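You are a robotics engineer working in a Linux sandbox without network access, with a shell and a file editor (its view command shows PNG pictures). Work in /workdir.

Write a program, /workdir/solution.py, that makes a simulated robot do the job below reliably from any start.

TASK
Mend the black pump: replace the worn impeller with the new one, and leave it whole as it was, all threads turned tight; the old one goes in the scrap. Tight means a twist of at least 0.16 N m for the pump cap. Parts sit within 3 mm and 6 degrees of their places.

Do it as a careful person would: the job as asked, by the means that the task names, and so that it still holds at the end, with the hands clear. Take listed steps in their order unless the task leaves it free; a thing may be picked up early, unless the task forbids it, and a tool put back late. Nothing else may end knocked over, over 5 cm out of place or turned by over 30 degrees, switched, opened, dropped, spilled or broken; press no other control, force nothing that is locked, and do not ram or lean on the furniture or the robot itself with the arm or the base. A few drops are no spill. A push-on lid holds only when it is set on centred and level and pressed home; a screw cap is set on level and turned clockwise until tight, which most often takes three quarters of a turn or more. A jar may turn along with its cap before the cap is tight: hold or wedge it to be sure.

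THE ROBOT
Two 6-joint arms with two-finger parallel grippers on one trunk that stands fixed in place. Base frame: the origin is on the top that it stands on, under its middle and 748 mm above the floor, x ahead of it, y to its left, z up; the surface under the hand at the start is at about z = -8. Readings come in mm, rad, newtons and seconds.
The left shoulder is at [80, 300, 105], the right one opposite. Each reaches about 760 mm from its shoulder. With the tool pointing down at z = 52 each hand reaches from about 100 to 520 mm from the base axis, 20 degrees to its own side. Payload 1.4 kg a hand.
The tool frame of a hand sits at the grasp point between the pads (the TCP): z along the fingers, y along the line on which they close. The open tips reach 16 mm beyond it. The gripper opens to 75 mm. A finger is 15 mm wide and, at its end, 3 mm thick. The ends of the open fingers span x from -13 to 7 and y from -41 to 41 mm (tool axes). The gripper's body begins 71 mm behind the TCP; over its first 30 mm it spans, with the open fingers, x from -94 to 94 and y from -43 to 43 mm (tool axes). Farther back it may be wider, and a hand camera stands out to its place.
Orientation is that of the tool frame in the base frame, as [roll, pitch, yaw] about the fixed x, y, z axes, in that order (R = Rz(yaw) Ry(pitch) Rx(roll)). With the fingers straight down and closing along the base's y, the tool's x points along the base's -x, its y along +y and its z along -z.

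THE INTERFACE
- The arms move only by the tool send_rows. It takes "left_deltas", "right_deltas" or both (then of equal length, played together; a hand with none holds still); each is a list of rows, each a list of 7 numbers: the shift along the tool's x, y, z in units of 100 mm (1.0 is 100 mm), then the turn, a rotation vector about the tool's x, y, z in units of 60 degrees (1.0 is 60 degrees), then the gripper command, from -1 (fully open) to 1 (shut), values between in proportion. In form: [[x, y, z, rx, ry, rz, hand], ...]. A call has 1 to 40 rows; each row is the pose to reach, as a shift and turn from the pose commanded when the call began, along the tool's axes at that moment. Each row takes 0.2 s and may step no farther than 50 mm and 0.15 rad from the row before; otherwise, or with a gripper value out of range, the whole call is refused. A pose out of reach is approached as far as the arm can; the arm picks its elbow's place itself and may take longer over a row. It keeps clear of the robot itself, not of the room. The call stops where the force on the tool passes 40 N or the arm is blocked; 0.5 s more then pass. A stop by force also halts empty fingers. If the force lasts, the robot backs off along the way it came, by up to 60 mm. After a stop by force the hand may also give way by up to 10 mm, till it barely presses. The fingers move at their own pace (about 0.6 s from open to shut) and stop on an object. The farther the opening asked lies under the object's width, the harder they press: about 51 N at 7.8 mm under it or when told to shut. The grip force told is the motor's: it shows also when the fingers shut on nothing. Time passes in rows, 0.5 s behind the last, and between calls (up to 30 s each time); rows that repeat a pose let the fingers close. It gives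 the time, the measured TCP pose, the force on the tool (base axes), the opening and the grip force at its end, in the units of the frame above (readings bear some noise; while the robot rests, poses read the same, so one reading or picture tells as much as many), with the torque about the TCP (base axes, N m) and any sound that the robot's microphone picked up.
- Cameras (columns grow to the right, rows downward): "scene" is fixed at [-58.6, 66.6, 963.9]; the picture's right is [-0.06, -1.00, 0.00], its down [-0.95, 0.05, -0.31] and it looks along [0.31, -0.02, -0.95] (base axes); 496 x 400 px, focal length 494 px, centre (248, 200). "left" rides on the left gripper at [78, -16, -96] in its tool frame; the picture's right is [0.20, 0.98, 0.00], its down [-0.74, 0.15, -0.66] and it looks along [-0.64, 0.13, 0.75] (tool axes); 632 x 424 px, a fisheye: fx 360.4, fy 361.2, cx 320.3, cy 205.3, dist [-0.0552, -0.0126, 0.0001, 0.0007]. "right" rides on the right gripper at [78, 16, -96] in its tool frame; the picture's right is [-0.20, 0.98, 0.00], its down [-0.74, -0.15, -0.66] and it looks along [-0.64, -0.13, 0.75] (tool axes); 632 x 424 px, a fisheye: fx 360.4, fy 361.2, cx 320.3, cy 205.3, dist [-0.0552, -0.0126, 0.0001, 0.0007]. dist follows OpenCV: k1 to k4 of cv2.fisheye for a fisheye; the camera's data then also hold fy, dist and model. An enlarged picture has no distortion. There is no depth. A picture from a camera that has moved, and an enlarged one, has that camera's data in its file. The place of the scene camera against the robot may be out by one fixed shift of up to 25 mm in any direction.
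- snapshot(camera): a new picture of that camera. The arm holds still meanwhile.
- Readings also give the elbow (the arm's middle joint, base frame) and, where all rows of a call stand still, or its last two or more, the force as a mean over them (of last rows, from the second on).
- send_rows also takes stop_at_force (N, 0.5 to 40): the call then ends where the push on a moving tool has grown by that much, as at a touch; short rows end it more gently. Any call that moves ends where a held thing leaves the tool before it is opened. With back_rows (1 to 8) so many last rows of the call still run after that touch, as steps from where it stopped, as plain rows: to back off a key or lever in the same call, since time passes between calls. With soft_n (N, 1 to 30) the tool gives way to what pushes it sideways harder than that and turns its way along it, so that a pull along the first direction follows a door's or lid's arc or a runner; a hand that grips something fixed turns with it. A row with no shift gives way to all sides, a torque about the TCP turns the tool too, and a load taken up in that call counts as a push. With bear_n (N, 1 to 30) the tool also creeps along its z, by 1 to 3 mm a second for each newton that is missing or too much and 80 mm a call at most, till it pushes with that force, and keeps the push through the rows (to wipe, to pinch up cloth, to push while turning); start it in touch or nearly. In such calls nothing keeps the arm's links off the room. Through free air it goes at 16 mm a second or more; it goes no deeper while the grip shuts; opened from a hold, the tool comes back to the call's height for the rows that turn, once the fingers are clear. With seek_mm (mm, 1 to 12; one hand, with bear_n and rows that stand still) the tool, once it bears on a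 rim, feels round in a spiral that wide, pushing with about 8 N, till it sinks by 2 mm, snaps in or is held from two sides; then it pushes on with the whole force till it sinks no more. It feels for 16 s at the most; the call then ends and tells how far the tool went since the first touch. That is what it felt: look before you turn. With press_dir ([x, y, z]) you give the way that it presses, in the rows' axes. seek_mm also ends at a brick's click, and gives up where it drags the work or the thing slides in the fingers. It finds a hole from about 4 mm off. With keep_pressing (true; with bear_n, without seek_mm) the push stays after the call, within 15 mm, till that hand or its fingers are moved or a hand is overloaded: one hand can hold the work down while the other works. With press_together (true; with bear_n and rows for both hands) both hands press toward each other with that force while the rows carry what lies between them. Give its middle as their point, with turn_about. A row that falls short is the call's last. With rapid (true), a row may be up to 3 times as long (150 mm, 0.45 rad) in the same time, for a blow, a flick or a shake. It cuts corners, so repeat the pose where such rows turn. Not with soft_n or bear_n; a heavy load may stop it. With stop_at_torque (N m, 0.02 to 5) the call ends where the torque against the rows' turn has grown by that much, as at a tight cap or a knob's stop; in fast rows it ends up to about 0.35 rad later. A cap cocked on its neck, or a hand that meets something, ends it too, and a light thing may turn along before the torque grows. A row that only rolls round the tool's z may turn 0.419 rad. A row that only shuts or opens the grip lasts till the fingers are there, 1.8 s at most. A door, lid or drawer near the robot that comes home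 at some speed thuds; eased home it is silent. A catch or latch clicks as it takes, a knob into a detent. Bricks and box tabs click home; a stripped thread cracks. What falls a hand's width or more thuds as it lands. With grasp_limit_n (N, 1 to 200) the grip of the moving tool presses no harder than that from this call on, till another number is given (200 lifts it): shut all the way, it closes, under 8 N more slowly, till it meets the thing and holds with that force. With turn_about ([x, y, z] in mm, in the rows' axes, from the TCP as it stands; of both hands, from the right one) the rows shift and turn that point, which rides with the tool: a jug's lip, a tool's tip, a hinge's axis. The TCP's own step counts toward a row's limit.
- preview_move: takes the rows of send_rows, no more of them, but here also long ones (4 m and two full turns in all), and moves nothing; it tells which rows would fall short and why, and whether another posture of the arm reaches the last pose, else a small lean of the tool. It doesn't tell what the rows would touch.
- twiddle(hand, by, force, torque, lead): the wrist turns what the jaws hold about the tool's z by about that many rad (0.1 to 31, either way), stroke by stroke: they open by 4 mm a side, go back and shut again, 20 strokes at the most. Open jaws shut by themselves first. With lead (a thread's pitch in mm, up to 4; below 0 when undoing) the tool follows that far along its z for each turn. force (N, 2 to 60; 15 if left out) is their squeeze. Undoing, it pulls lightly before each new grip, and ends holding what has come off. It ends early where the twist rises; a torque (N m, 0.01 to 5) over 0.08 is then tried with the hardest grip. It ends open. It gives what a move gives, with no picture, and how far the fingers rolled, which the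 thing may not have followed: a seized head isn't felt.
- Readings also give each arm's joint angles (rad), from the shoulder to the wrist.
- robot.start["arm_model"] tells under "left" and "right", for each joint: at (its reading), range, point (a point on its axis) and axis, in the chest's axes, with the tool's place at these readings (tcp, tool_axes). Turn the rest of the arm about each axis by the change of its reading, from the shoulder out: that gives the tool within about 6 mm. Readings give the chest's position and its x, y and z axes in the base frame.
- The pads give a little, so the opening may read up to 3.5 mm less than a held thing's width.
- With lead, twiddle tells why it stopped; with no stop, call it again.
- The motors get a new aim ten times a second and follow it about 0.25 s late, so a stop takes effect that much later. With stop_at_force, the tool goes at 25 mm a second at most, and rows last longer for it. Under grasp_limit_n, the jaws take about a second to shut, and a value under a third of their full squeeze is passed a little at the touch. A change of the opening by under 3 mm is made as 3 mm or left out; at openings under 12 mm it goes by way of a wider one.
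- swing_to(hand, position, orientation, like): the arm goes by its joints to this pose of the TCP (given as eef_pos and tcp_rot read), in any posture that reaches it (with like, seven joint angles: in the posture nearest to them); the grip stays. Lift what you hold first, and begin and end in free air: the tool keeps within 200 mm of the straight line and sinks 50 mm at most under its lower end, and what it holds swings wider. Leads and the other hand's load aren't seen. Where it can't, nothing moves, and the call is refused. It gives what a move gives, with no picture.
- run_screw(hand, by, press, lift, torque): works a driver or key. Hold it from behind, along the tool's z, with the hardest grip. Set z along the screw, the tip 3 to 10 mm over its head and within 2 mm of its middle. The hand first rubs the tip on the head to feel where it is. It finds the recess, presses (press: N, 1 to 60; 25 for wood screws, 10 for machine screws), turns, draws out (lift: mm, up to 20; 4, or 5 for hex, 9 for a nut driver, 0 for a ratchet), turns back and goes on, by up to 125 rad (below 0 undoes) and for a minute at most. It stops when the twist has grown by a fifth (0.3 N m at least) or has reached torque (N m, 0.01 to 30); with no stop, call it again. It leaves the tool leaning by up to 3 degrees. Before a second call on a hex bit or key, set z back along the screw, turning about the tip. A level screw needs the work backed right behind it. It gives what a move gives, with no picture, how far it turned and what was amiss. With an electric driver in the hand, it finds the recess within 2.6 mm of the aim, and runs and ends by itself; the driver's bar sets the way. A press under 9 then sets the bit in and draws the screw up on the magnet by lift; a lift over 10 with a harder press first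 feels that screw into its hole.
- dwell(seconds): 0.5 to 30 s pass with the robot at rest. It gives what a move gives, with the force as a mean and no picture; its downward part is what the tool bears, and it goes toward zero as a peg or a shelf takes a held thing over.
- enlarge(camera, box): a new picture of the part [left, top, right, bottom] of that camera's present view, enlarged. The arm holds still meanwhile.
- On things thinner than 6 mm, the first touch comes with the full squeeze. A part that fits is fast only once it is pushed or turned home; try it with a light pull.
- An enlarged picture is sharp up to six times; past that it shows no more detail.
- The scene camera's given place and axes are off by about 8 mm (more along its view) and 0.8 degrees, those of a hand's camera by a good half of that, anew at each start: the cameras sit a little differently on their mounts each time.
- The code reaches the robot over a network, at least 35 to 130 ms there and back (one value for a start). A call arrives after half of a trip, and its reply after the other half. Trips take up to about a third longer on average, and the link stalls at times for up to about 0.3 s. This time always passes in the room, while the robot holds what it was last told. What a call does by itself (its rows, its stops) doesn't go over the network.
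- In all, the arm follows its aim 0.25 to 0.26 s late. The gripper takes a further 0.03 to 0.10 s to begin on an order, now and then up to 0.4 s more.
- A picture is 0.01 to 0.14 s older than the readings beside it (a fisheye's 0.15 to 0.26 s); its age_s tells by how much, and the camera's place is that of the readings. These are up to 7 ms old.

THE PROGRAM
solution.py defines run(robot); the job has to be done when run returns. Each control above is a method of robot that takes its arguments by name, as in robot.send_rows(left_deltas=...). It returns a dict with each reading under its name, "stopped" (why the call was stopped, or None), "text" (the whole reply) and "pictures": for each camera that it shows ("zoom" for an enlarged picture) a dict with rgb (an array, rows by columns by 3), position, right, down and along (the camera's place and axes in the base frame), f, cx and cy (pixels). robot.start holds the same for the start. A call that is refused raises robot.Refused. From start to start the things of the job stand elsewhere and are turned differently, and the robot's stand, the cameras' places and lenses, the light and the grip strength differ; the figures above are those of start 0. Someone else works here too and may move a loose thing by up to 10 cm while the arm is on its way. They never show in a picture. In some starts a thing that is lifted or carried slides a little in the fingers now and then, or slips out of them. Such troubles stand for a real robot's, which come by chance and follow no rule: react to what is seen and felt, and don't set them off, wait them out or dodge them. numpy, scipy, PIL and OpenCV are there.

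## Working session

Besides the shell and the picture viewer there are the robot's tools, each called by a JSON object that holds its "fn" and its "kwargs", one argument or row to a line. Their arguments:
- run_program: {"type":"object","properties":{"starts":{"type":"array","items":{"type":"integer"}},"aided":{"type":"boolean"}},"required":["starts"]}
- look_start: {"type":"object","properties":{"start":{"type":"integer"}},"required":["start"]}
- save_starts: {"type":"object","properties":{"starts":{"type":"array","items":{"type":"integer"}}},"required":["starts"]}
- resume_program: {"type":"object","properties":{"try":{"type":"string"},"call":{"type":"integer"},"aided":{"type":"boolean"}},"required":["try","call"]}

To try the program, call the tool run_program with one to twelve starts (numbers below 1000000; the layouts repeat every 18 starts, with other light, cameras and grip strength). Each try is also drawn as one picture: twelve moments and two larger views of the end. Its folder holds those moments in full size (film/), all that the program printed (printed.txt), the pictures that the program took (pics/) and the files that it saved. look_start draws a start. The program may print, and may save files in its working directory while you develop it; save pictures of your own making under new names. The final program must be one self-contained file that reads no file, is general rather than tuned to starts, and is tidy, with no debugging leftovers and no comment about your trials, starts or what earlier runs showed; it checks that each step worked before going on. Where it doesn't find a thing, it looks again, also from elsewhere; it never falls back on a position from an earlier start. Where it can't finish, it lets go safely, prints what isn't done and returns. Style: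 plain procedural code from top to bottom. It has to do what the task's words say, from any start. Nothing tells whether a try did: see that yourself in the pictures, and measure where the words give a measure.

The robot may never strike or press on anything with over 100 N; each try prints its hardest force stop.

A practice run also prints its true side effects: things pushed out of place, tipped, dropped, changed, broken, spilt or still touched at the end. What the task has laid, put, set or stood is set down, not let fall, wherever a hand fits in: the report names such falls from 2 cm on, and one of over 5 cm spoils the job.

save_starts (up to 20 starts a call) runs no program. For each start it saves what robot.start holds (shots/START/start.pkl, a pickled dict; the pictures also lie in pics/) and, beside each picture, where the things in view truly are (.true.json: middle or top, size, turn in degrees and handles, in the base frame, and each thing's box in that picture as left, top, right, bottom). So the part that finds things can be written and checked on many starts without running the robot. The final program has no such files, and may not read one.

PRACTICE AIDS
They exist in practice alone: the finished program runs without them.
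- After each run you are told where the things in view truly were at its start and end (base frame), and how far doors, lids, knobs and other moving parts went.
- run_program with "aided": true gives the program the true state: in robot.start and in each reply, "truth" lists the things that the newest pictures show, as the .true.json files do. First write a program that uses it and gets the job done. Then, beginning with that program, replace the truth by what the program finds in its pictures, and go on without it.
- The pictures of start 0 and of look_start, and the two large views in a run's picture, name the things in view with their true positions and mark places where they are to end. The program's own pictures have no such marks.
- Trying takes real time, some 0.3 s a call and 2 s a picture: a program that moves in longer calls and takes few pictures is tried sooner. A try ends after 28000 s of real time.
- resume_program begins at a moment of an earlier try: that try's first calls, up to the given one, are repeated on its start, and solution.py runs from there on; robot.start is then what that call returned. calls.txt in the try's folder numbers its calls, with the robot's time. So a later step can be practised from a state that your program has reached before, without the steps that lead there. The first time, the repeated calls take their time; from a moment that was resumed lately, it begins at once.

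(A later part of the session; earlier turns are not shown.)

```bash
cd /workdir && cat src/55_routes.py src/60_hand.py src/65_find.py
```

```text
# ---------------------------------------------------------------- keeping clear

SAFE_GAP = 22.0
HAND_BODY = np.vstack([grid_of(np.linspace(-94, 100, 8), (-43, -15, 15, 43), (-71, -115)),
                       grid_of((-90, -44, 10), (-45, 0, 45), (-160, -220))])
HAND_SOLIDS = [("box", np.eye(3), HAND_BODY.min(0), HAND_BODY.max(0))]


def distance_to(solids, pose, points):
    local, distances = (points - pose[0]) @ pose[1], []
    for kind, *solid in solids:
        if kind == "box":
            frame, low, high = solid
            beyond = np.maximum(low - local @ frame, local @ frame - high)
        else:
            axis, centre, low, high, radius, _ = solid
            along, across = (local - centre)[:, axis], np.linalg.norm(np.delete(local - centre, axis, 1), axis=1)
            beyond = np.c_[np.maximum(low - along, along - high), across - radius]
        distances.append(np.linalg.norm(np.maximum(beyond, 0), axis=1))
    return np.min(distances, axis=0)


def hand_points(arm, poses):
    """Points on the hand and on what it holds, at some tool poses."""
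    local = [HAND_BODY] + [finger_corners(arm.opening, sign).reshape(-1, 3) for sign in (1, -1)]
    if arm.held:
        local.append(points_of(arm.held.shape, arm.hold)[::12])
    return np.vstack([np.vstack(local) @ axes.T + position for position, axes in poses])


def other_arm(cell, arm):
    return cell.helper if arm is cell.worker else cell.worker


def obstacles(cell, arm, ignore=()):
    """Solids and poses of all that this arm's hand has to keep clear of."""
    things = [t for t in cell.things if t.pose and all(t is not other for other in (arm.held, *ignore))]
    return [(t.shape.solids, t.pose) for t in things] + [(HAND_SOLIDS, tool_pose(other_arm(cell, arm)))]


def clearance(cell, arm, poses, ignore=()):
    """The smallest gap between the hand and the things around it, over some tool poses."""
    points = hand_points(arm, poses)
    return min(distance_to(*obstacle, points).min() for obstacle in obstacles(cell, arm, ignore))


def hand_pose(arm, position, roll=0.0, lean=0.0):
    """Fingers down, rolled from the arm's own direction, then leaning away from its base."""
    return np.array(position, float), about_z(bearing(arm, position)) @ turn([0, -lean, 0]) @ about_z(roll) @ POINTING_DOWN


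def lean_to_reach(arm, pose):
    """Joint angles for a pose, leaning the hand outward as little as is needed; None if no lean helps."""
    axis = about_z(bearing(arm, pose[0])) @ [0, -1, 0]
    postures = (posture_for(arm, (pose[0], turn(axis * lean) @ pose[1])) for lean in np.arange(0, 0.9, 0.06))
    return next((q for q in postures if q is not None), None)


def passes_own_body(arm, path):
    rows = rows_for(arm, path[::-1][::len(path) // 40 + 1][::-1])
    return "every row is in reach" in arm.robot.preview_move(**rows)["text"]


def joint_path(stops):
    return [q for a, b in zip(stops, stops[1:])
            for q in np.linspace(a, b, int(np.max(np.abs(b - a) / [0.08, 0.08, 0.09, 0.1, 0.1, 0.12])) + 2)[1:]]


def route_stop(arm, q, height, radius=None):
    """The posture q, raised to a height and moved in or out to a radius."""
    position, axes = forward(arm, q)[0]
    if position[2] >= height and radius is None:
        return q
    place = arm.base + unit(position[:2] - arm.base) * radius if radius else position[:2]
    return lean_to_reach(arm, (np.r_[place, max(position[2], height)], axes))


def routes(cell, arm, start, goal):
    """Joint paths, the lowest first, that swing at the smaller radius of their ends if they can."""
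    ends = [forward(arm, q)[0][0] for q in (start, goal)]
    if np.linalg.norm(ends[0] - ends[1]) < 70:
        yield joint_path([start, goal])
    inner = max(150, min(np.linalg.norm(end[:2] - arm.base) for end in ends))
    for radius in (inner, 220, None):
        for height in cell.table + np.array([70, 100, 135, 165, 195]):
            stops = [route_stop(arm, q, height, r) for q, r in ((start, None), (start, radius), (goal, radius), (goal, None))]
            if all(q is not None for q in stops):
                yield joint_path([start, *stops, goal])


def travel(cell, arm, pose):
    """Takes the hand to a pose by a route that keeps clear of everything known."""
    start, goal = joints_of(arm), lean_to_reach(arm, pose)
    if goal is None:
        raise Setback(f"the {arm.side} arm cannot reach far enough")
    room = clearance(cell, arm, [forward(arm, q)[0] for q in (start, goal)]) - 3
    for gap in (min(SAFE_GAP, room), min(8, room - 3)):
        for path in routes(cell, arm, start, goal):
            if clearance(cell, arm, [forward(arm, q)[0] for q in path]) >= gap and passes_own_body(arm, path):
                follow(arm, path)
                if np.linalg.norm(pose_error(arm, forward(arm, goal)[0])) > 25:
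                    raise Setback(f"the {arm.side} arm has fallen short of its goal")
                return
    raise Setback(f"no clear way for the {arm.side} arm")


def parking_place(arm):
    """Drawn in along the way that the arm stood at first, which is known to be free."""
    return np.r_[arm.base, 165] + about_z(arm.home) @ [150, 0, 0]


def park(cell, arm, roll=0.0):
    pose = hand_pose(arm, parking_place(arm), roll)
    if np.linalg.norm(pose_error(arm, pose)) > 15:
        travel(cell, arm, pose)


# ---------------------------------------------------------------- looking with a hand

PUMP_BOX, PART_BOX = [130, 0, 510, 255], [200, 0, 460, 230]


def take_picture(robot, camera, box=None):
    reply = robot.enlarge(camera=camera, box=box) if box else robot.snapshot(camera=camera)
    return make_view(next(iter(reply["pictures"].values())))


def calibrate_camera(cell, arm):
    """Finds how the hand's camera really sits, from the outline of the fingers against the table."""
    best, inward = 0.0, -np.sign(arm.base[1])
    for roll in (0, 0.8 * inward, -0.6 * inward):
        park(cell, arm, roll)
        sights = []
        for opening in (75, 40):
            set_opening(arm, opening)
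            arm.reading = arm.robot.dwell(seconds=0.5)
            sights.append((take_picture(arm.robot, arm.side, FINGER_BOX), finger_shape(reading(arm, "finger_gap"))))
        fingers, share = locate_fingers(sights, read_pose(arm))
        if share > best:
            best, arm.mount = share, compose(inverse(fingers), read_pose(arm))
        if best > 0.68:
            break


def look(arm, box=None):
    """A picture from the hand, taken once the arm is at rest, since pictures lag behind the readings."""
    arm.reading = arm.robot.dwell(seconds=0.5)
    check_fingers(arm)
    view, tool = take_picture(arm.robot, arm.side, box), tool_pose(arm)
    view.pose = compose(compose(tool, arm.mount or upright(0, 0, 0)), compose(inverse(read_pose(arm)), view.pose))
    block_fingers(view, tool, reading(arm, "finger_gap"))
    return view


def calibrate_joints(arm, sightings):
    """Finds the joint offsets with which several sightings of a fixed, upright thing agree.

    A sighting is the read joint angles and the thing's pose in the tool frame.
    """
    def misfit(x):
        seen = [compose(forward(arm, q + x[4:])[0], pose) for q, pose in sightings]
        errors = [np.r_[p + RIM * axes[:, 2] - x[:3], 90 * turn_vector(axes @ about_z(-x[3]))] for p, axes in seen]
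        return np.concatenate([*errors, x[4:] * [60, 50, 35, 14, 14, 10]])

    first = compose(forward(arm, sightings[0][0])[0], sightings[0][1])
    guess = np.r_[first[0] + RIM * UP, heading(first[1]), np.zeros(6)]
    x = least_squares(misfit, guess, loss="soft_l1", x_scale=[1] * 3 + [0.01] * 7).x
    arm.aim, arm.offsets = arm.aim + x[4:] - arm.offsets, x[4:]
    return upright(x[0], x[1], x[2] - RIM, x[3])


# ---------------------------------------------------------------- searching the table

TILE = 90.0
ROLLS = (-1.4, -0.85, -0.4, 0.0, 0.4, 0.85, 1.4)


def held_pose(arm):
    return compose(tool_pose(arm), arm.hold)


def in_the_way(arm):
    return [(arm.held.shape, held_pose(arm))] if arm.held else []


def look_past_known(cell, arm, box=None):
    """A picture with the outlines of known things blanked out, so that they are not taken for something else."""
    view = look(arm, box)
    view.others = in_the_way(arm) + [(t.shape, t.pose) for t in (cell.pump, cell.leaflet) if not t.lost]
    known = [seen_edges(view, t.shape, t.pose, view.others)[0] for t in cell.things if not t.lost and t is not arm.held]
    points = np.vstack(known)
    for point, pixel in zip(points, np.round(project(view, points)).astype(int).tolist()):
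        cv2.circle(view.blocked, pixel, round(2 * pixels_per_mm(view, point)), 255, -1)
    return view


def panorama(cell, arm, position):
    """Pictures from a hand that rolls round at one place; each notes where it was taken."""
    views = []
    park(cell, other_arm(cell, arm))
    if not arm.held:
        set_opening(arm, 0)
    for roll in ROLLS:
        q = lean_to_reach(arm, hand_pose(arm, position, roll))
        if q is not None and clearance(cell, arm, [forward(arm, q)[0]]) > 15 and passes_own_body(arm, [q]):
            travel(cell, arm, forward(arm, q)[0])
            views.append(look_past_known(cell, arm))
            views[-1].arm, views[-1].tool = arm, forward(arm, q)[0]
    return views


def lookouts(cell, last_place):
    """Arms and places to look from: over where a thing was last, from where the hands park, and from the middle."""
    def short_of(arm, place, back):
        offset = place[:2] - arm.base
        return arm, np.r_[arm.base + unit(offset) * np.clip(np.linalg.norm(offset) - back, 150, 400), cell.table + 160]

    places = [short_of(cell.worker, last_place, back) for back in (60, 180)] if last_place is not None else []
    places += [(arm, parking_place(arm)) for arm in (cell.worker, cell.helper)]
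    middle = np.array([250.0, 0, 0]) if cell.pump.lost else cell.pump.pose[0]
    return places + [short_of(arm, middle, 200 if cell.pump.lost else 30) for arm in (cell.worker, cell.helper)]


def scan(view, thing, tiles, rotations, step):
    """The best (score, pose) matches of a thing that rests on some tiles, among places of its colour."""
    shifts = grid_of(steps(TILE / 2, step), steps(TILE / 2, step), [0])
    smooth, found = cv2.GaussianBlur(view.tone, (0, 0), 3), []
    for tile in tiles:
        middles = tile + shifts + thing.shape.edges[:, 2].mean() * UP
        pixels = project(view, middles)
        tint = sample(smooth, pixels) @ [[1, 1], [-1, 0], [0, -1]]
        likely = in_sight(view, pixels) & np.all((tint > thing.tint[0]) & (tint < thing.tint[1]), axis=1)
        likely &= ~behind(view, middles, view.others)
        for axes in rotations if likely.any() else ():
            places = tile + shifts[likely] - np.min(thing.shape.edges[:, :3] @ axes[2], initial=0) * UP
            points, tangents, weights = outline(thing.shape, (view.pose[0] - places.mean(0)) @ axes)
            pick = np.flatnonzero(weights)[::np.count_nonzero(weights) // 90 + 1]
            blur = 0.6 * step * pixels_per_mm(view, tile)
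            scores = edge_agreement(view, points[pick] @ axes.T + places[:, None], tangents[pick] @ axes.T, blur) @ weights[pick]
            found.append((scores.max() / weights[pick].sum(), (places[scores.argmax()], axes)))
    return foremost(found, 5, 1)


def foremost(found, count, per_place):
    """The best of some (score, pose, ...) entries, with only so many of them at one place."""
    kept = []
    for entry in sorted(found, key=lambda entry: -entry[0]):
        if len(kept) < count and sum(np.linalg.norm(entry[1][0] - other[1][0]) < 30 for other in kept) < per_place:
            kept.append(entry)
    return kept


def tiles_around(place, reach, height):
    tiles = grid_of(steps(reach, TILE), steps(reach, TILE), [0])
    return np.r_[place[:2], height] + tiles[np.linalg.norm(tiles, axis=1) <= reach]


def attitudes(thing, tilts):
    """Rotations of a thing that is tipped by each of some angles, toward all sides."""
    spins = np.arange(0, max(thing.period, 0.1) - 0.01, 0.55 if any(tilts) else 0.2 if thing.radius > 50 else 0.35)
    return [about_z(side) @ turn([tilt, 0, 0]) @ about_z(spin) for tilt in tilts for spin in spins
            for side in np.linspace(0, 2 * np.pi, 1 + round(17 * np.sin(tilt)), endpoint=False)]


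def pump_candidates(cell, view, tiles):
    """The pump is sought by its cap."""
    tiles = np.vstack([tiles + (CAP_SEAT + lift) * UP for lift in (-12, 12)])
    for _, (position, _) in scan(view, cell.cap, tiles, [about_z(k * np.pi / 4) for k in range(4)], 6.5):
        ray = position + 20 * UP - view.pose[0]
        shifts = np.array([ray * k + (x, y, 0) for k, x, y in grid_of(steps(0.12, 0.04), (-4, 4), (-4, 4))])
        foot = upright(*(position - CAP_SEAT * UP))
        for pose, _ in best_places(view, cell.pump.shape, foot, shifts, steps(np.pi, 0.12), blur=4, count=2, apart=12):
            pose, share = fit([(view, cell.pump.shape)], pose, 9, slack=(30, 30, 20, 0.06, 0.06, 0.2))
            yield share * np.mean(in_sight(view, project(view, points_of(cell.pump.shape, pose)))) ** 0.5, pose


def candidates(cell, view, thing, tiles, tilts):
    if thing is cell.pump:
        return pump_candidates(cell, view, tiles)
    return scan(view, thing, tiles, attitudes(thing, tilts), 1.6 + 0.1 * thing.radius)


def whereabouts(cell, thing, lookout):
    """Tiles and tilts to search, the likeliest first. A part that was lost may lie on the pump or have tumbled."""
    yield tiles_around(lookout, 600, cell.table), [0]
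    if thing.grip and thing.pose:
        offset = thing.pose[0] - cell.pump.pose[0]
        if np.linalg.norm(offset[:2]) < 150 and offset[2] > 40:
            yield cell.pump.pose[0] + np.outer([IMPELLER_SEAT, SHAFT_TOP, STRAINER_SEAT, RIM], UP), [0, 0.3, 0.6, 0.9]
        yield tiles_around(thing.pose[0], 260, cell.table), np.linspace(0.45, np.pi, 7)


def confirm(cell, view, thing, pose):
    """Takes an enlarged picture of a candidate; gives its pose and its share, marked down if little of it shows."""
    travel(cell, view.arm, view.tool)
    pixels = project(view, points_of(thing.shape, pose))
    middle, half = (pixels.max(0) + pixels.min(0)) / 2, max(45, 0.7 * np.ptp(pixels, axis=0).max())
    close = look_past_known(cell, view.arm, np.clip([middle - half, middle + half], 0, view.size).astype(int).ravel().tolist())
    spread = (10, 1 if thing is cell.tray and view.arm is cell.worker else 8)
    lean = 0.05 if tilt_of(pose[1]) < 0.2 else 0.3
    pose, share = locate(close, thing.shape, pose, spread, steps(min(0.24, thing.period), 0.08), lean, close.others)
    whole = outline(thing.shape, (close.pose[0] - pose[0]) @ pose[1])[2].sum()
    return pose, share * min(1, 2 * seen_edges(close, thing.shape, pose, close.others)[2].sum() / whole)


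def spot(cell, views, thing):
    """The pose of a thing that shows in one of the views, else None."""
    best, best_share = None, 0.46
    for tiles, tilts in whereabouts(cell, thing, views[0].tool[0]):
        found = [(*match, view) for view in views for match in candidates(cell, view, thing, tiles, tilts)]
        for _, pose, view in foremost(found, 4, 2):
            pose, share = confirm(cell, view, thing, pose)
            if share > best_share:
                best, best_share = pose, share
            if best_share > 0.55:
                return best
    return best


def spot_leaflet(cell, views):
    """The leaflet is too large for one view; it stands about square to the pump."""
    shape, (origin, axes) = cell.leaflet.shape, cell.pump.pose
    places = origin + grid_of(steps(420, 12), np.arange(100, 450, 12), [0]) @ axes.T
    found = []
    for angle in steps(0.36, 0.06):
        rotation = axes @ about_z(angle)
        points, tangents = shape.edges[::5, :3] @ rotation.T + places[:, None], shape.edges[::5, 3:6] @ rotation.T
        scores = sum(edge_agreement(view, points, tangents, 6).sum(1) for view in views)
        found += [(scores[k], (places[k], rotation)) for k in np.argsort(-scores)[:3]]
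    fits = []
    for _, pose in sorted(found, key=lambda entry: -entry[0])[:10]:
        sights = [(view, shape) for view in views if len(seen_edges(view, shape, pose)[0]) > 70]
        fits += [fit(sights, pose, 12, slack=(20, 20, 2, 0.01, 0.01, 0.1))] if sights else []
    pose, share = max(fits, key=lambda result: result[1], default=(None, 0))
    return pose if share > 0.35 else None


def find(cell, *things):
    """Looks for those of the things that are lost, from one place after another."""
    lost = [thing for thing in things if thing.lost]
    for arm, position in lookouts(cell, lost[0].pose[0] if lost[0].pose else None) if lost else ():
        views = panorama(cell, arm, position)
        for thing in lost if views else ():
            pose = spot_leaflet(cell, views) if thing is cell.leaflet else spot(cell, views, thing)
            if pose:
                note_place(cell, thing, pose)
        lost = [thing for thing in lost if thing.lost]
        if not lost:
            return
    if lost:
        raise Setback(f"the {lost[0].name} is nowhere to be seen")


def set_seat(cell, thing, seat):
    """Notes where in the pump a thing sits; None if it has come out."""
    thing.seat = seat
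    if seat:
        thing.pose, thing.lost = compose(cell.pump.pose, seat), False
    if thing is cell.cap:
        cell.pump.shape = pump_shape(seat[0][2] if on_thread(thing) else None)


def on_thread(cap):
    return bool(cap.seat) and np.linalg.norm(cap.seat[0][:2]) < 4 and cap.seat[0][2] < THREAD_START + 2


def note_place(cell, thing, pose):
    thing.pose, thing.lost = pose, False
    if thing.grip:
        seat = compose(inverse(cell.pump.pose), pose)
        set_seat(cell, thing, seat if np.linalg.norm(seat[0][:2]) < 40 else None)
```

```bash
cd /workdir && cat src/70_skills.py
```

```text
# ---------------------------------------------------------------- measuring from close by

def sight_pump(cell, arm, spread=(6, 4)):
    """Measures the pump, and with it all that is seated in it."""
    view, pump = look(arm, PUMP_BOX), cell.pump
    pose, share = locate(view, pump.shape, pump.pose, spread, steps(0.005 * spread[0], 0.05), 0.03, in_the_way(arm))
    if share < 0.35:
        raise Setback("the pump does not show")
    pump.pose = pose
    for thing in cell.things:
        if thing.seat:
            thing.pose = compose(pose, thing.seat)
    return view


def sight(cell, arm, thing, spread):
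    """Measures a thing under the hand."""
    if thing.seat:
        sight_pump(cell, arm, (min(spread[0], 10), 5))
        return
    view, rough = look(arm, PUMP_BOX if thing is cell.tray else PART_BOX), spread[0] > 6
    turns = steps(thing.period / 2 if rough else min(0.08, thing.period), 0.08)
    others = [(cell.pump.shape, cell.pump.pose)] + in_the_way(arm)
    pose, share = locate(view, thing.shape, thing.pose, spread, turns, 0.12 if rough and thing.grip else 0.04, others)
    if share < 0.4:
        thing.lost = True
        raise Setback(f"the {thing.name} is not where it was")
    thing.pose = pose


def check_hold(arm):
    """Measures how the held thing sits between the fingers."""
    view, thing = look(arm, PART_BOX), arm.held
    pose, share = locate(view, thing.shape, held_pose(arm), (5, 5), steps(min(0.15, thing.period), 0.075), 0.15)
    if share > 0.4:
        arm.hold = compose(inverse(tool_pose(arm)), pose)


# ---------------------------------------------------------------- taking and setting down

PAD = np.array([-1.5, 0.0, 10.0])
LEANS = sorted(steps(1.5, 0.11), key=abs)


def grip_pose(thing, yaw, lean=0.0, short=0.0):
    """The tool pose that holds a thing where it is, or stands some way short of that."""
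    grip, axis = thing.grip, thing.pose[1][:, 2]
    axes = turn_between(UP, grip.facing * axis) @ about_z(yaw) @ turn([0, -lean, 0]) @ POINTING_DOWN
    level = grip.level + 3 * abs(lean) * (grip is thing.top)
    return thing.pose[0] + level * axis - axes @ (PAD + [0, grip.side, short]), axes


def easiest(cell, arm, options, floor, ignore=()):
    """Of (cost, tool pose, ...) options, the cheapest that the arm reaches with room around it; else None."""
    ranked = []
    for cost, pose, *rest in options:
        heights = hand_points(arm, [pose])[:, 2] - floor
        q = posture_for(arm, pose) if heights[:len(HAND_BODY)].min() > 14 and (arm.held or heights.min() > 2) else None
        if q is None or np.any(q != keep_within_limits(arm, q, 0.1)):
            continue
        beyond = pose[0] + about_z(bearing(arm, pose[0])) @ [12, 0, 15]
        gap = clearance(cell, arm, [pose], ignore)
        if gap > 2 and solve_joints(arm, (beyond, pose[1]), q) is not None:
            ranked.append((cost + 0.3 * abs(q[5]) + 0.1 * max(0, SAFE_GAP - gap), q, (pose, *rest)))
    ranked.sort(key=lambda entry: entry[0])
    return next((option for _, q, option in ranked[:25] if passes_own_body(arm, [q])), None)


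def choose_grip(cell, arm, thing, most_lean=1.6):
    """The yaw and the least lean of the hand with which to take a thing; None if this arm cannot."""
    direction, floor = bearing(arm, thing.pose[0]), points_of(thing.shape, thing.pose)[:, 2].min()
    if thing.grip is cell.cap.top:
        yaws = heading(thing.pose[1]) + np.array([0, np.pi])
    else:
        yaws = direction + steps(3.0, 0.25)
    for lean in [lean for lean in LEANS if abs(lean) <= most_lean]:
        options = [(0, grip_pose(thing, yaw, lean), yaw, lean) for yaw in yaws]
        choice = easiest(cell, arm, options, min(floor, cell.table + 20), [thing, cell.pump] if thing.seat else [thing])
        if choice:
            return choice[1:]
    return None


def close_on(arm, thing):
    """Shuts the fingers, which centres the thing between them."""
    relax(arm)
    position, axes = compose(inverse(tool_pose(arm)), thing.pose)
    grip, gap = thing.grip, set_opening(arm, 0)
    if not max(1.0, grip.width - 6) < gap < grip.width + 6:
        thing.lost = True
        set_opening(arm, grip.opening)
        raise Setback(f"the fingers have missed the {thing.name}")
    position[1] = grip.side - grip.level * axes[1, 2]
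    arm.held, arm.hold = thing, (position, axes)


def lift_clear(cell, arm):
    thing = arm.held
    height = RIM + 20 - points_of(thing.shape, thing.seat)[:, 2].min() if thing.seat else 30
    set_seat(cell, thing, None)
    rise(arm, height, 4)
    check_hold(arm)


def grasp(cell, arm, thing):
    """Closes in on a thing by sight and grips it."""
    set_opening(arm, thing.grip.opening)
    for short, spread in ((55, (36, 12)), (30, None)):
        stance = choose_grip(cell, arm, thing)
        if stance is None:
            raise Setback(f"the {arm.side} hand cannot get at the {thing.name}")
        travel(cell, arm, grip_pose(thing, *stance, short))
        if spread:
            sight(cell, arm, thing, spread)
    settle(arm, grip_pose(thing, *stance, 18), 1.5)
    sight(cell, arm, thing, (5, 4))
    settle(arm, grip_pose(thing, *stance, 12), 1.2)
    move_straight(arm, grip_pose(thing, *stance), 2.0)
    settle(arm, grip_pose(thing, *stance), 1.5, 4)
    close_on(arm, thing)


def let_go(arm, distance):
    relax(arm)
    thing = arm.held
    thing.pose, thing.lost = held_pose(arm), False
    set_opening(arm, thing.grip.opening)
    rise(arm, distance, 5, way=-tool_pose(arm)[1][:, 2])


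def choose_landing(cell, arm, spots, ignore=()):
    """The tool pose that stands the held thing on one of some spots, tilted no more than need be."""
    for tilt in np.arange(0, 0.7, 0.11):
        options = []
        for rank, spot in enumerate(spots):
            lean = turn(about_z(bearing(arm, spot)) @ [0, -tilt, 0])
            poses = [(spot + UP * arm.held.radius * np.sin(tilt), lean @ about_z(yaw)) for yaw in steps(np.pi, 0.25)]
            options += [(0.5 * rank, compose(pose, inverse(arm.hold))) for pose in poses]
        choice = easiest(cell, arm, options, cell.table, ignore)
        if choice:
            return choice[0]
    raise Setback(f"the {arm.side} hand finds nowhere to set the {arm.held.name} down")


def set_down(cell, arm, pose):
    """Lowers the held thing until the tool lags behind its aim, which tells that it stands, and lets go."""
    travel(cell, arm, (pose[0] + 40 * UP, pose[1]))
    settle(arm, (pose[0] + 12 * UP, pose[1]), 3, 2)
    for depth in range(-4, 36, 5):
        move_straight(arm, (pose[0] - depth * UP, pose[1]), 2.5, free=False)
        if depth > 0 and tool_pose(arm)[0][2] - pose[0][2] + depth > 5:
            let_go(arm, 40)
            return
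    raise Setback(f"nothing bears the {arm.held.name} where it was to stand")


def on_table(cell, points):
    """Whether points lie within what stands on the table, seen along the table's sides."""
    leaflet = cell.leaflet.pose
    known = [np.r_[arm.base, 0] for arm in cell.arms] + cell.landmarks
    known += [leaflet[0] + leaflet[1] @ (x, -96, 0) for x in (-210, 210)]
    sides = heading(leaflet[1]) + grid_of(np.arange(4) * np.pi / 2, (-0.25, 0, 0.25)).sum(1)
    outward = np.array([np.cos(sides), np.sin(sides), 0 * sides])
    return np.all(points @ outward < np.max(np.array(known) @ outward, axis=0) - 30, axis=1)


def free_spots(cell, arms, thing):
    """Bare places on the table that all the given arms reach with ease, the best first."""
    spots = grid_of(np.arange(160.0, 480, 15), np.arange(-650.0, 650, 15), [cell.table])
    gap = np.min([distance_to(*obstacle, spots + lift * UP) - 0.5 * lift
                  for obstacle in obstacles(cell, arms[0]) for lift in (0, 100, 200)], axis=0)
    radii = np.array([np.linalg.norm(spots[:, :2] - arm.base, axis=1) for arm in arms])
    cost = (5 * np.maximum(0, 105 - gap) + 3 * np.maximum(0, np.abs(radii - 290) - 60).sum(0)
            + 3 * np.maximum(0, 200 - spots[:, 0]) + 0.5 * np.linalg.norm(spots - cell.pump.pose[0], axis=1))
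    chosen = []
    for k in np.argsort(cost):
        if len(chosen) < 4 and gap[k] > thing.radius + 15 and all(np.linalg.norm(spots[k] - s) > 40 for s in chosen):
            chosen += [spots[k]] if on_table(cell, spots[k:k + 1])[0] else []
    return chosen


def put_aside(cell, arm):
    arms = [arm] if arm is cell.worker else [arm, cell.worker]
    set_down(cell, arm, choose_landing(cell, arm, free_spots(cell, arms, arm.held)))


def held_squarely(arm):
    position, axes = inverse(arm.hold)
    pad = position + axes @ PAD
    return axes[2, 2] < -np.cos(0.14) and np.linalg.norm(pad[:2]) < 5 and pad[2] < arm.held.top.level + 4.5


def turn_over(cell, giver):
    """Holds out a thing that was taken from its underside, and has the other hand take it by its top."""
    thing, taker = giver.held, other_arm(cell, giver)
    toward = turn_between(UP, unit(np.r_[taker.base - giver.base, 0]))
    meeting = np.r_[(giver.base + taker.base) / 2 + (190, 0), cell.table + 280]
    options = [(0, compose((meeting, toward @ about_z(spin)), inverse(giver.hold))) for spin in steps(3.0, 0.25)]
    choice = easiest(cell, giver, options, cell.table)
    if choice is None:
        raise Setback(f"the {giver.side} hand cannot hold out the {thing.name}")
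    park(cell, taker)
    travel(cell, giver, choice[0])
    try:
        thing.pose, thing.grip, giver.held = held_pose(giver), thing.top, None
        grasp(cell, taker, thing)
    finally:
        thing.grip, giver.held = thing.under, thing
    let_go(giver, 50)
    thing.grip = thing.top
    park(cell, giver)
    check_hold(taker)


def pick_up(cell, thing):
    """Lifts a thing with the working hand if that can take it about straight, else with the hand that can."""
    worker, helper = cell.worker, cell.helper
    if thing.lost:
        find(cell, thing)
    thing.grip = thing.top if tilt_of(thing.pose[1]) < 1.1 else thing.under
    ways = [(worker, 0.25), (helper, 0.0), (worker, 0.7), (helper, 0.7), (worker, 1.6), (helper, 1.6)]
    arm = next((arm for arm, most_lean in ways if choose_grip(cell, arm, thing, most_lean)), None)
    if arm is None:
        thing.lost = True
        raise Setback(f"neither hand can get at the {thing.name}")
    park(cell, other_arm(cell, arm))
    grasp(cell, arm, thing)
    lift_clear(cell, arm)


def fetch(cell, thing, squarely):
    """Gets a thing into the working hand, top up; to sit squarely there it may have to be set down and taken again."""
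    for _ in range(8):
        arm = next((arm for arm in cell.arms if arm.held), None)
        if arm is None:
            pick_up(cell, thing)
        elif thing.grip is thing.under:
            turn_over(cell, arm)
        elif arm is cell.worker and (held_squarely(arm) or not squarely):
            return
        else:
            put_aside(cell, arm)
            park(cell, cell.helper)
    raise Setback(f"the {thing.name} will not sit well in the fingers")
```

```bash
cd /workdir && cat src/80_job.py dev_post.py ed.py
```

```text
# ---------------------------------------------------------------- work at the pump

STROKE_END = 1.6
TIGHT = 0.7
# Where to aim (x, y, yaw) at each try to bring a part into its seat.
AIMS = [(0, 0, 0), (0, 0, 0), (0.8, 0, 0.03), (-0.4, 0.7, -0.03), (-0.4, -0.7, 0), (0, 0, 0),
        (-1.3, 0, 0.05), (0.7, -1.1, -0.05), (0.7, 1.1, 0), (0, 0, 0)]


def in_pump(cell, arm):
    """Pose of the held thing in the pump's frame."""
    return compose(inverse(cell.pump.pose), held_pose(arm))


def height_in_pump(cell, arm):
    return in_pump(cell, arm)[0][2]


def tool_for(cell, arm, x, y, height, yaw):
    """The tool pose that puts the held thing there in the pump's frame."""
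    return compose(compose(cell.pump.pose, upright(x, y, height, yaw)), inverse(arm.hold))


def survey_pump(cell, arm):
    """Looks at the pump from three sides, which also shows by how much the arm's joints read wrong."""
    pump, sightings = cell.pump, []
    for roll in (0, 1.2, -1.2):
        travel(cell, arm, hand_pose(arm, pump.pose[0] + (150 if sightings else 160) * UP, roll))
        view = look(arm, PUMP_BOX)
        spread, turns = ((12, 6), steps(0.08, 0.08)) if sightings else ((45, 16), steps(0.24, 0.08))
        pose, share = locate(view, pump.shape, pump.pose, spread, turns)
        pose, share = locate(view, pump.shape, pose, (5, 5))
        if share < 0.48:
            pump.lost = True
            raise Setback("the pump is not where it seemed to be")
        sightings.append((joints_of(arm) - arm.offsets, compose(inverse(tool_pose(arm)), pose)))
        pump.pose = calibrate_joints(arm, sightings)
    cell.table = pump.pose[0][2]
    cap, _ = locate(view, cell.cap.shape, compose(pose, upright(0, 0, CAP_SEAT)), (1, 1), np.arange(0, np.pi, 0.06), 0.005)
    set_seat(cell, cell.cap, upright(0, 0, CAP_SEAT, heading(pose[1].T @ cap[1])))
    set_seat(cell, cell.strainer, upright(0, 0, STRAINER_SEAT))
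    set_seat(cell, cell.worn, upright(0, 0, IMPELLER_SEAT))


def sight_cap(cell, arm):
    """Measures how high and how turned the cap sits on the pump."""
    cap, view = cell.cap, sight_pump(cell, arm)
    pose, share = locate(view, cap.shape, cap.pose, (1, 4), steps(0.36, 0.06), 0.005)
    if share < 0.45:
        cap.lost = True
        raise Setback("the cap is not on the pump as it was")
    position, axes = compose(inverse(cell.pump.pose), pose)
    set_seat(cell, cap, upright(0, 0, position[2], heading(axes)))


def grip_cap(cell, arm, way):
    """Grips the cap on the pump so that the wrist has room to turn it that way (1 undoes, -1 tightens)."""
    cap, direction = cell.cap, bearing(arm, cell.pump.pose[0])
    yaw = direction - 0.25 * way + wrap(heading(cap.pose[1]) - direction + 0.25 * way, np.pi)
    set_opening(arm, cap.top.opening)
    travel(cell, arm, grip_pose(cap, yaw, short=24))
    settle(arm, grip_pose(cap, yaw, short=24), 2, 3)
    sight_cap(cell, arm)
    yaw += wrap(heading(cap.pose[1]) - yaw, np.pi)
    settle(arm, grip_pose(cap, yaw), 1.5, 3)
    close_on(arm, cap)


def stroke(cell, arm, way, push):
    """Tool poses that turn the held cap along its thread as far as the wrist goes."""
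    position, axes = in_pump(cell, arm)
    roll = wrap(heading(tool_pose(arm)[1] @ POINTING_DOWN) - bearing(arm, cell.pump.pose[0]))
    angles = way * np.arange(0.1, STROKE_END - way * roll + 0.1, 0.1)
    return [tool_for(cell, arm, 0, 0, position[2] + angle * THREAD_LEAD - push, heading(axes) + angle) for angle in angles]


def release_cap(cell, arm):
    position, axes = in_pump(cell, arm)
    let_go(arm, 25)
    set_seat(cell, cell.cap, upright(0, 0, position[2], heading(axes)))


def comes_off(arm):
    before = tool_pose(arm)[0][2]
    rise(arm, 12, 4, free=False)
    return tool_pose(arm)[0][2] - before > 4.5


def unscrew_cap(cell, arm):
    for _ in range(12):
        grip_cap(cell, arm, 1)
        follow_poses(arm, stroke(cell, arm, 1, 0), free=False)
        if comes_off(arm):
            lift_clear(cell, arm)
            return
        release_cap(cell, arm)
    raise Setback("the cap does not come off")


def turn_tight(cell, arm):
    """One clockwise stroke in small steps; tells whether the twist rose to that of a tight cap."""
    for pose in stroke(cell, arm, -1, 4):
        follow_poses(arm, [pose], free=False)
        if reading(arm, "wrist_torque")[2] > TIGHT:
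            return True
    return False


def tighten_cap(cell, arm):
    cap = cell.cap
    for _ in range(10):
        if arm.held is not cap:
            grip_cap(cell, arm, -1)
        tight = turn_tight(cell, arm)
        release_cap(cell, arm)
        if tight:
            sight_cap(cell, arm)
            if cap.seat[0][2] < CAP_SEAT + 2:
                return
            break
    unscrew_cap(cell, arm)
    raise Setback("the cap has not run down its thread")


def line_up(cell, arm, height, aim=(0, 0, 0), within=0.8):
    """Brings the held thing over the pump's axis by sight and turns it to fit."""
    yaw = heading(in_pump(cell, arm)[1])
    if arm.held.period:
        yaw += aim[2] - wrap(yaw, arm.held.period)
    for _ in range(3):
        sight_pump(cell, arm)
        pose = tool_for(cell, arm, aim[0], aim[1], height, yaw)
        if np.linalg.norm(pose_error(arm, pose)) < 1.3 * within:
            break
        settle(arm, pose, within)


def hover_over_pump(cell, arm):
    """Brings the held thing over the pump, turned as it belongs there."""
    thing = arm.held
    yaws = np.arange(0, 6, thing.period or np.pi / 2)
    options = [(0.5 * bool(yaw), tool_for(cell, arm, 0, 0, RIM + 6, yaw)) for yaw in yaws]
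    choice = easiest(cell, arm, options, cell.table, [t for t in cell.things if t.seat or t is cell.pump])
    if choice is None:
        raise Setback(f"the hand cannot bring the {thing.name} to the pump")
    travel(cell, arm, (choice[0][0] + 12 * UP, choice[0][1]))
    check_hold(arm)
    if not held_squarely(arm):
        raise Setback(f"the {thing.name} has slid in the fingers")
    line_up(cell, arm, RIM + 8, within=1.5)


def wiggle(cell, arm, height, radius):
    """Circles and twists the held thing under a light push."""
    yaw = heading(in_pump(cell, arm)[1])
    yaw -= wrap(yaw, cell.new.period)
    angles = np.arange(1, 17) * np.pi / 4
    follow_poses(arm, [tool_for(cell, arm, radius * np.cos(a), radius * np.sin(a), height, yaw + 0.04 * radius * np.sin(1.5 * a))
                       for a in angles], free=False)


def lower_into_pump(cell, arm, edge):
    """Lowers the held thing until it has sunk past the edge, at that height, on which it may catch."""
    hover_over_pump(cell, arm)
    for height in np.arange(RIM - 6, edge + 6, -10):
        rise(arm, height - height_in_pump(cell, arm), 1.5)
        line_up(cell, arm, height, within=1.3)
    rise(arm, edge + 3.5 - height_in_pump(cell, arm), 1.5)
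    for count, aim in enumerate(AIMS):
        line_up(cell, arm, edge + 3.5, aim)
        rise(arm, edge - 5 - height_in_pump(cell, arm), 1.5, free=False)
        press(arm, 9)
        if height_in_pump(cell, arm) > edge - 2 and arm.held is cell.new and count:
            wiggle(cell, arm, edge - 4.5, 1.2 + 0.15 * count)
            press(arm, 9)
        if height_in_pump(cell, arm) < edge - 2:
            return
        relax(arm)
        rise(arm, 4, 2)
    raise Setback(f"the {arm.held.name} does not go into its seat")


def check_seated(cell, arm, thing, seat):
    """Looks whether a part that was let go in the pump lies level at the height of its seat."""
    set_seat(cell, thing, upright(0, 0, seat, heading(cell.pump.pose[1].T @ thing.pose[1])))
    view = sight_pump(cell, arm)
    others = [(cell.pump.shape, cell.pump.pose)]
    pose, share = locate(view, thing.shape, thing.pose, (1, 8), steps(min(0.08, thing.period), 0.08), 0.03, others)
    found = compose(inverse(cell.pump.pose), pose)
    if share < 0.3 or abs(found[0][2] - seat) > 2.5 or found[1][2, 2] < np.cos(0.09):
        set_seat(cell, thing, found)
        thing.lost = share < 0.3
        raise Setback(f"the {thing.name} does not lie in its seat")


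# ---------------------------------------------------------------- the job

def look_around(cell):
    for arm in cell.arms:
        if arm.mount is None:
            calibrate_camera(cell, arm)
    if cell.pump.lost or not cell.cap.seat:
        cell.pump.pose, cell.pump.lost = None, True
        find(cell, cell.pump)
        cell.worker, cell.helper = sorted(cell.arms, key=lambda arm: np.linalg.norm(cell.pump.pose[0][:2] - arm.base))
        park(cell, cell.helper)
        survey_pump(cell, cell.worker)
    find(cell, cell.leaflet, cell.tray, cell.new)
    cell.landmarks = [thing.pose[0] for thing in (cell.pump, cell.tray, cell.new)]


def take_off(cell, thing):
    """Takes a part out of the pump and stands it on the table."""
    find(cell, thing)
    if thing is cell.cap and on_thread(thing):
        unscrew_cap(cell, cell.worker)
    fetch(cell, thing, squarely=False)
    put_aside(cell, cell.worker)


def in_tray(cell):
    points = points_of(cell.worn.shape, compose(inverse(cell.tray.pose), cell.worn.pose))
    return np.all(np.abs(points[:, :2]) < (64, 49)) and points[:, 2].min() < 20


def scrap_worn_impeller(cell):
    arm, tray = cell.worker, cell.tray
    find(cell, tray, cell.worn)
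    if not arm.held and in_tray(cell):
        return
    fetch(cell, cell.worn, squarely=False)
    travel(cell, arm, hand_pose(arm, tray.pose[0] + 110 * UP))
    sight(cell, arm, tray, (30, 1))
    places = sorted(grid_of((0, -18, 18), (0, -7, 7), [4.0]), key=np.linalg.norm)
    spots = [tray.pose[0] + tray.pose[1] @ place for place in places]
    set_down(cell, arm, choose_landing(cell, arm, spots, ignore=[tray]))
    sight(cell, arm, cell.worn, (10, 8))
    sight(cell, arm, tray, (6, 1))
    if not in_tray(cell):
        raise Setback("the worn impeller does not lie in the tray")


def fit_new_impeller(cell):
    arm = cell.worker
    fetch(cell, cell.new, squarely=True)
    lower_into_pump(cell, arm, SHAFT_TOP)
    press(arm, 22)
    if height_in_pump(cell, arm) > IMPELLER_SEAT + 0.5:
        press(arm, 31)
    let_go(arm, 45)
    check_seated(cell, arm, cell.new, IMPELLER_SEAT)


def fit_strainer(cell):
    arm = cell.worker
    fetch(cell, cell.strainer, squarely=True)
    lower_into_pump(cell, arm, RIM - 0.5)
    press(arm, 12)
    let_go(arm, 30)
    check_seated(cell, arm, cell.strainer, STRAINER_SEAT)


def fit_cap(cell):
    arm, cap = cell.worker, cell.cap
    find(cell, cap)
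    if not on_thread(cap):
        fetch(cell, cap, squarely=True)
        lower_into_pump(cell, arm, RIM + 0.7)
        relax(arm)
        set_seat(cell, cap, in_pump(cell, arm))
    tighten_cap(cell, arm)


def withdraw(cell):
    for arm in cell.arms:
        park(cell, arm)


def back_off(cell):
    """After a setback, frees each hand from what it touches."""
    for arm in cell.arms:
        relax(arm)
        if arm.held and arm.held.seat:
            release_cap(cell, arm)
        top = RIM + 20 + (arm.held.top.level + 10 if arm.held else 50)
        if tool_pose(arm)[0][2] < cell.table + top - 10:
            rise(arm, min(60, cell.table + top - tool_pose(arm)[0][2]), 4)


def persist(cell, step, *things):
    """Does a step, trying again after setbacks; tells whether it got done."""
    for attempt in range(7):
        try:
            if attempt:
                back_off(cell)
            step(cell, *things)
            return True
        except (Setback, cell.robot.Refused) as setback:
            print("Setback:", setback)
    return False


def give_up(cell):
    for arm in cell.arms:
        if arm.held:
            put_aside(cell, arm)
    withdraw(cell)


def run(robot):
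    cell = make_cell(robot)
    plan = [("find the pump and its parts", look_around),
            ("take the cap off", take_off, cell.cap),
            ("take the strainer out", take_off, cell.strainer),
            ("put the worn impeller in the scrap", scrap_worn_impeller),
            ("fit the new impeller", fit_new_impeller),
            ("put the strainer back", fit_strainer),
            ("screw the cap on tight", fit_cap),
            ("draw the hands clear", withdraw)]
    for number, (_, *step) in enumerate(plan):
        if not persist(cell, *step):
            persist(cell, give_up)
            print("Not done:", "; ".join(words for words, *_ in plan[number:]))
            return
    print("The pump is mended.")


# ---- development helpers
import pickle,time,traceback,zlib
np.set_printoptions(precision=1,suppress=True,linewidth=200)
LOG=[]; DEV=SimpleNamespace(cell=None,T={},t=0,calls=0,keep=True)
def rel(a,b):
    p,R=compose(inverse(a),b); return f"{p}{np.degrees(turn_vector(R))}"
def dump():
    for e in LOG:
        if 'rgb' in e['pic']: e['pic']=dict(e['pic']); e['pic']['png']=cv2.imencode('.jpg',e['pic'].pop('rgb'),[1,97])[1]
    pickle.dump(LOG,open('log.pkl','wb'))
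class Spy:
    def __init__(s,r): s.r=r; s.start=r.start; s.Refused=r.Refused; s.see(r.start)
    def see(s,r):
        DEV.t=r.get('time_s',DEV.t)
        for t in r.get('truth') or []:
            o=DEV.T.get(t['name']); DEV.T[t['name']]=t
            if o and 'centre' in t and DEV.cell and t['name'] in NAMES.values() and not any(a.held and NAMES[a.held.name]==t['name'] for a in DEV.cell.arms) and np.linalg.norm(np.subtract(o['centre'],t['centre']))>12:
                say('MOVED',t['name'],o['centre'],t['centre'],t['tilt'])
        if r.get('stopped'): say('STOP',r['stopped'].split('): ')[-1][:60].split(';')[0])
        if r.get('sound'): say('SOUND',r['sound'])
        if 'out of reach' in r.get('text','') and 'time_s' in r: say('OOR',r['text'][max(0,r['text'].find('out of reach')-30):][:120].replace('\n',' '))
        return r
    def __getattr__(s,n):
        def f(**k):
            DEV.calls+=1; r=getattr(s.r,n)(**k)
            if n=='preview_move' and 'every row is in reach' not in r['text'] and DEV.calls>getattr(DEV,'lp',-9)+1: say('preview',r['text'][:330].replace('\n',' '))
            if n=='preview_move' and 'every row is in reach' not in r['text']: DEV.lp=DEV.calls
            return r if n=='preview_move' else s.see(r)
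        return f
NAMES={'cap':'pump cap','strainer':'coin strainer','worn impeller':'worn impeller','new impeller':'new impeller','scrap tray':'scrap','leaflet':'leaflet','pump':'pump cap'}
def say(*a): print(f'{DEV.t:.0f}#{DEV.calls}',*a)
def tz(th):
    t=DEV.T.get(NAMES[th.name]); return t and f"T{[int(x) for x in t['centre']]}y{t['yaw']:.0f}t{t['tilt']}"
def wrapf(name,after=None,before=None):
    f=globals()[name]
    def g(*a,**k):
        b=before(*a,**k) if before else None
        r=f(*a,**k)
        if after: after(r,b,*a,**k)
        return r
    globals()[name]=g
def _mv(v,b,p,*a): v.entry=dict(tag='',pic=p,items=[],t=DEV.t,truth=list(DEV.T.values())); LOG.append(v.entry)
wrapf('make_view',_mv)
wrapf('look',lambda v,b,arm,box=None:v.entry.update(side=arm.side,tool=tool_pose(arm),pose=v.pose,q=joints_of(arm),gap=reading(arm,'finger_gap')))
def _loc(r,b,view,shape,pose,*a,**k):
    n=next((t.name for t in DEV.cell.things if t.shape is shape),'?')
    if n=='pump' and shape.edges[:,2].max()>90: n='capped'
    view.entry['items'].append((n,r[0],r[1]))
    if r[1]<.48 and 'confirm' not in ''.join(traceback.format_stack()): say('low',n,round(r[1],2),'pic',len(LOG)-1)
wrapf('locate',_loc)
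wrapf('make_cell',lambda c,b,r:setattr(DEV,'cell',c))
wrapf('locate_fingers',lambda r,b,*a:say('fingers',round(r[1],2)))
wrapf('survey_pump',lambda r,b,cell,arm:say('pump',arm.side,cell.pump.pose[0],np.degrees(arm.offsets)))
wrapf('check_hold',lambda r,b,arm:say('hold',arm.held.name[:4],rel(b,arm.hold),tz(arm.held)),lambda arm:arm.hold)
wrapf('grasp',None,lambda cell,arm,th:say('take',arm.side,th.name,tz(th)))
wrapf('note_place',lambda r,b,cell,th,p:say('found',th.name,p[0],f'y{np.degrees(heading(p[1])):.0f}t{np.degrees(tilt_of(p[1])):.0f}',tz(th)))
wrapf('confirm',lambda r,b,cell,v,th,p:say(' confirm',th.name[:4],r[0][0],round(r[1],2),'pic',len(LOG)-1))
wrapf('panorama',lambda r,b,cell,arm,p:say('panorama',arm.side,p,len(r),'to pic',len(LOG)-1))
wrapf('close_on',None,lambda arm,th:th.name!='cap' and say(' at',rel(tool_pose(arm),th.pose).split(']')[0]))
wrapf('let_go',lambda r,b,arm,*a:say('let go',b.name,b.pose[0],tz(b)),lambda arm,*a:arm.held)
wrapf('press',lambda r,b,arm,f:say(' press',f,in_pump(DEV.cell,arm)[0],reading(arm,'wrist_force')[2],tz(arm.held)))
wrapf('turn_tight',lambda r,b,cell,arm:r and say(' tight',reading(arm,'wrist_torque')[2],tz(cell.cap)))
wrapf('comes_off',lambda r,b,arm:say(' off?',round(tool_pose(arm)[0][2]-b,1)),lambda arm:tool_pose(arm)[0][2])
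wrapf('check_seated',lambda r,b,cell,arm,th,s:say('seated',rel(cell.pump.pose,LOG[-1]['items'][-1][1]),round(LOG[-1]['items'][-1][2],2),tz(th)))
wrapf('back_off',None,lambda c:say('BACK OFF pic',len(LOG)-1))
def checkpoint(cell,name):
    r=cell.robot; R=[a.reading for a in cell.arms]; cell.robot=None
    for a in cell.arms: a.robot=None; a.reading={k:v for k,v in a.reading.items() if k!='pictures'}
    pickle.dump(cell,open(f'cell_{DEV.calls}.pkl','wb')); cell.robot=r
    for a,x in zip(cell.arms,R): a.robot=r; a.reading=x
wrapf('lift_clear',lambda r,b,cell,arm:checkpoint(cell,''))
def resume(run,call,skip,scenario=None,stop=99):
    global make_cell,persist
    def make_cell(robot):
        c=pickle.load(open(f'/workdir/runs/{run}/cell_{call}.pkl','rb')); c.robot=robot; DEV.cell=c; DEV.calls=call
        for a in c.arms: a.robot=robot
        for t,f in zip(c.things,FRESH(robot).things):
            if t is not c.pump and t is not c.stand: u=t.grip is t.under; t.shape,t.top,t.under,t.tint=f.shape,f.top,f.under,f.tint; t.grip=t.under if u else t.top
        if scenario: scenario(c)
        return c
    p=persist; n=[0]
    def persist(c,*a):
        n[0]+=1
        return True if n[0]<=skip or n[0]>stop else p(c,*a)
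FRESH=make_cell
def drop(cell,x,y):
    arm=cell.worker; th=arm.held; p,R=tool_pose(arm); d=cell.pump.pose[0]+cell.pump.pose[1]@[x,y,0]-held_pose(arm)[0]; d[2]=0
    move_straight(arm,(p+d,R),5); th.pose=held_pose(arm); set_opening(arm,45); th.lost=True; cell.robot.dwell(seconds=2); cell.robot.snapshot(camera=arm.side); say('DROP',th.name,x,y,tz(th)); back_off(cell)
_run=run
def run(robot):
    import io,contextlib
    buf=io.StringIO(); t0=time.time(); c0=time.process_time()
    try:
        with contextlib.redirect_stdout(buf):
            try: _run(Spy(robot))
            except Exception: print('CRASH',traceback.format_exc()[-900:])
    finally:
        dump(); text=buf.getvalue(); open('dev.txt','w').write(text)
        L=text.split('\n'); keys=('Setback','STOP','MOVED','DROP','OOR','Not done','mended','CRASH','Error')
        print(' | '.join(l[:110] for l in L if any(k in l for k in keys))[:420],f'[{time.time()-t0:.0f}s cpu {time.process_time()-c0:.0f}, {sum(" press 9" in l for l in L)} pecks, {len(LOG)} pics]')
import glob
def sub(n,a,b,count=1):
    p=glob.glob(f'/workdir/src/{n}*.py')[0] if n[0].isdigit() else n
    s=open(p).read()
    assert s.count(a)>=1,('missing',n,a[:60])
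    assert count==0 or s.count(a)==count,('count',s.count(a),n,a[:60])
    open(p,'w').write(s.replace(a,b))
def fn(n,name,new):
    """replace a whole top-level function"""
    import re
    p=glob.glob(f'/workdir/src/{n}*.py')[0] if n[0].isdigit() else n
    s=open(p).read(); m=re.search(rf'^def {name}\(.*?(?=^\S|\Z)',s.replace('\ndef '+name+'(','\ndef '+name+'(',1),re.S|re.M)
    i=s.index(f'def {name}('); m=re.compile(r'^\S',re.M).search(s,s.index('\n',i)); j=m.start() if m else len(s)
    open(p,'w').write(s[:i]+(new.strip('\n')+'\n\n\n' if new.strip() else '')+s[j:])
```

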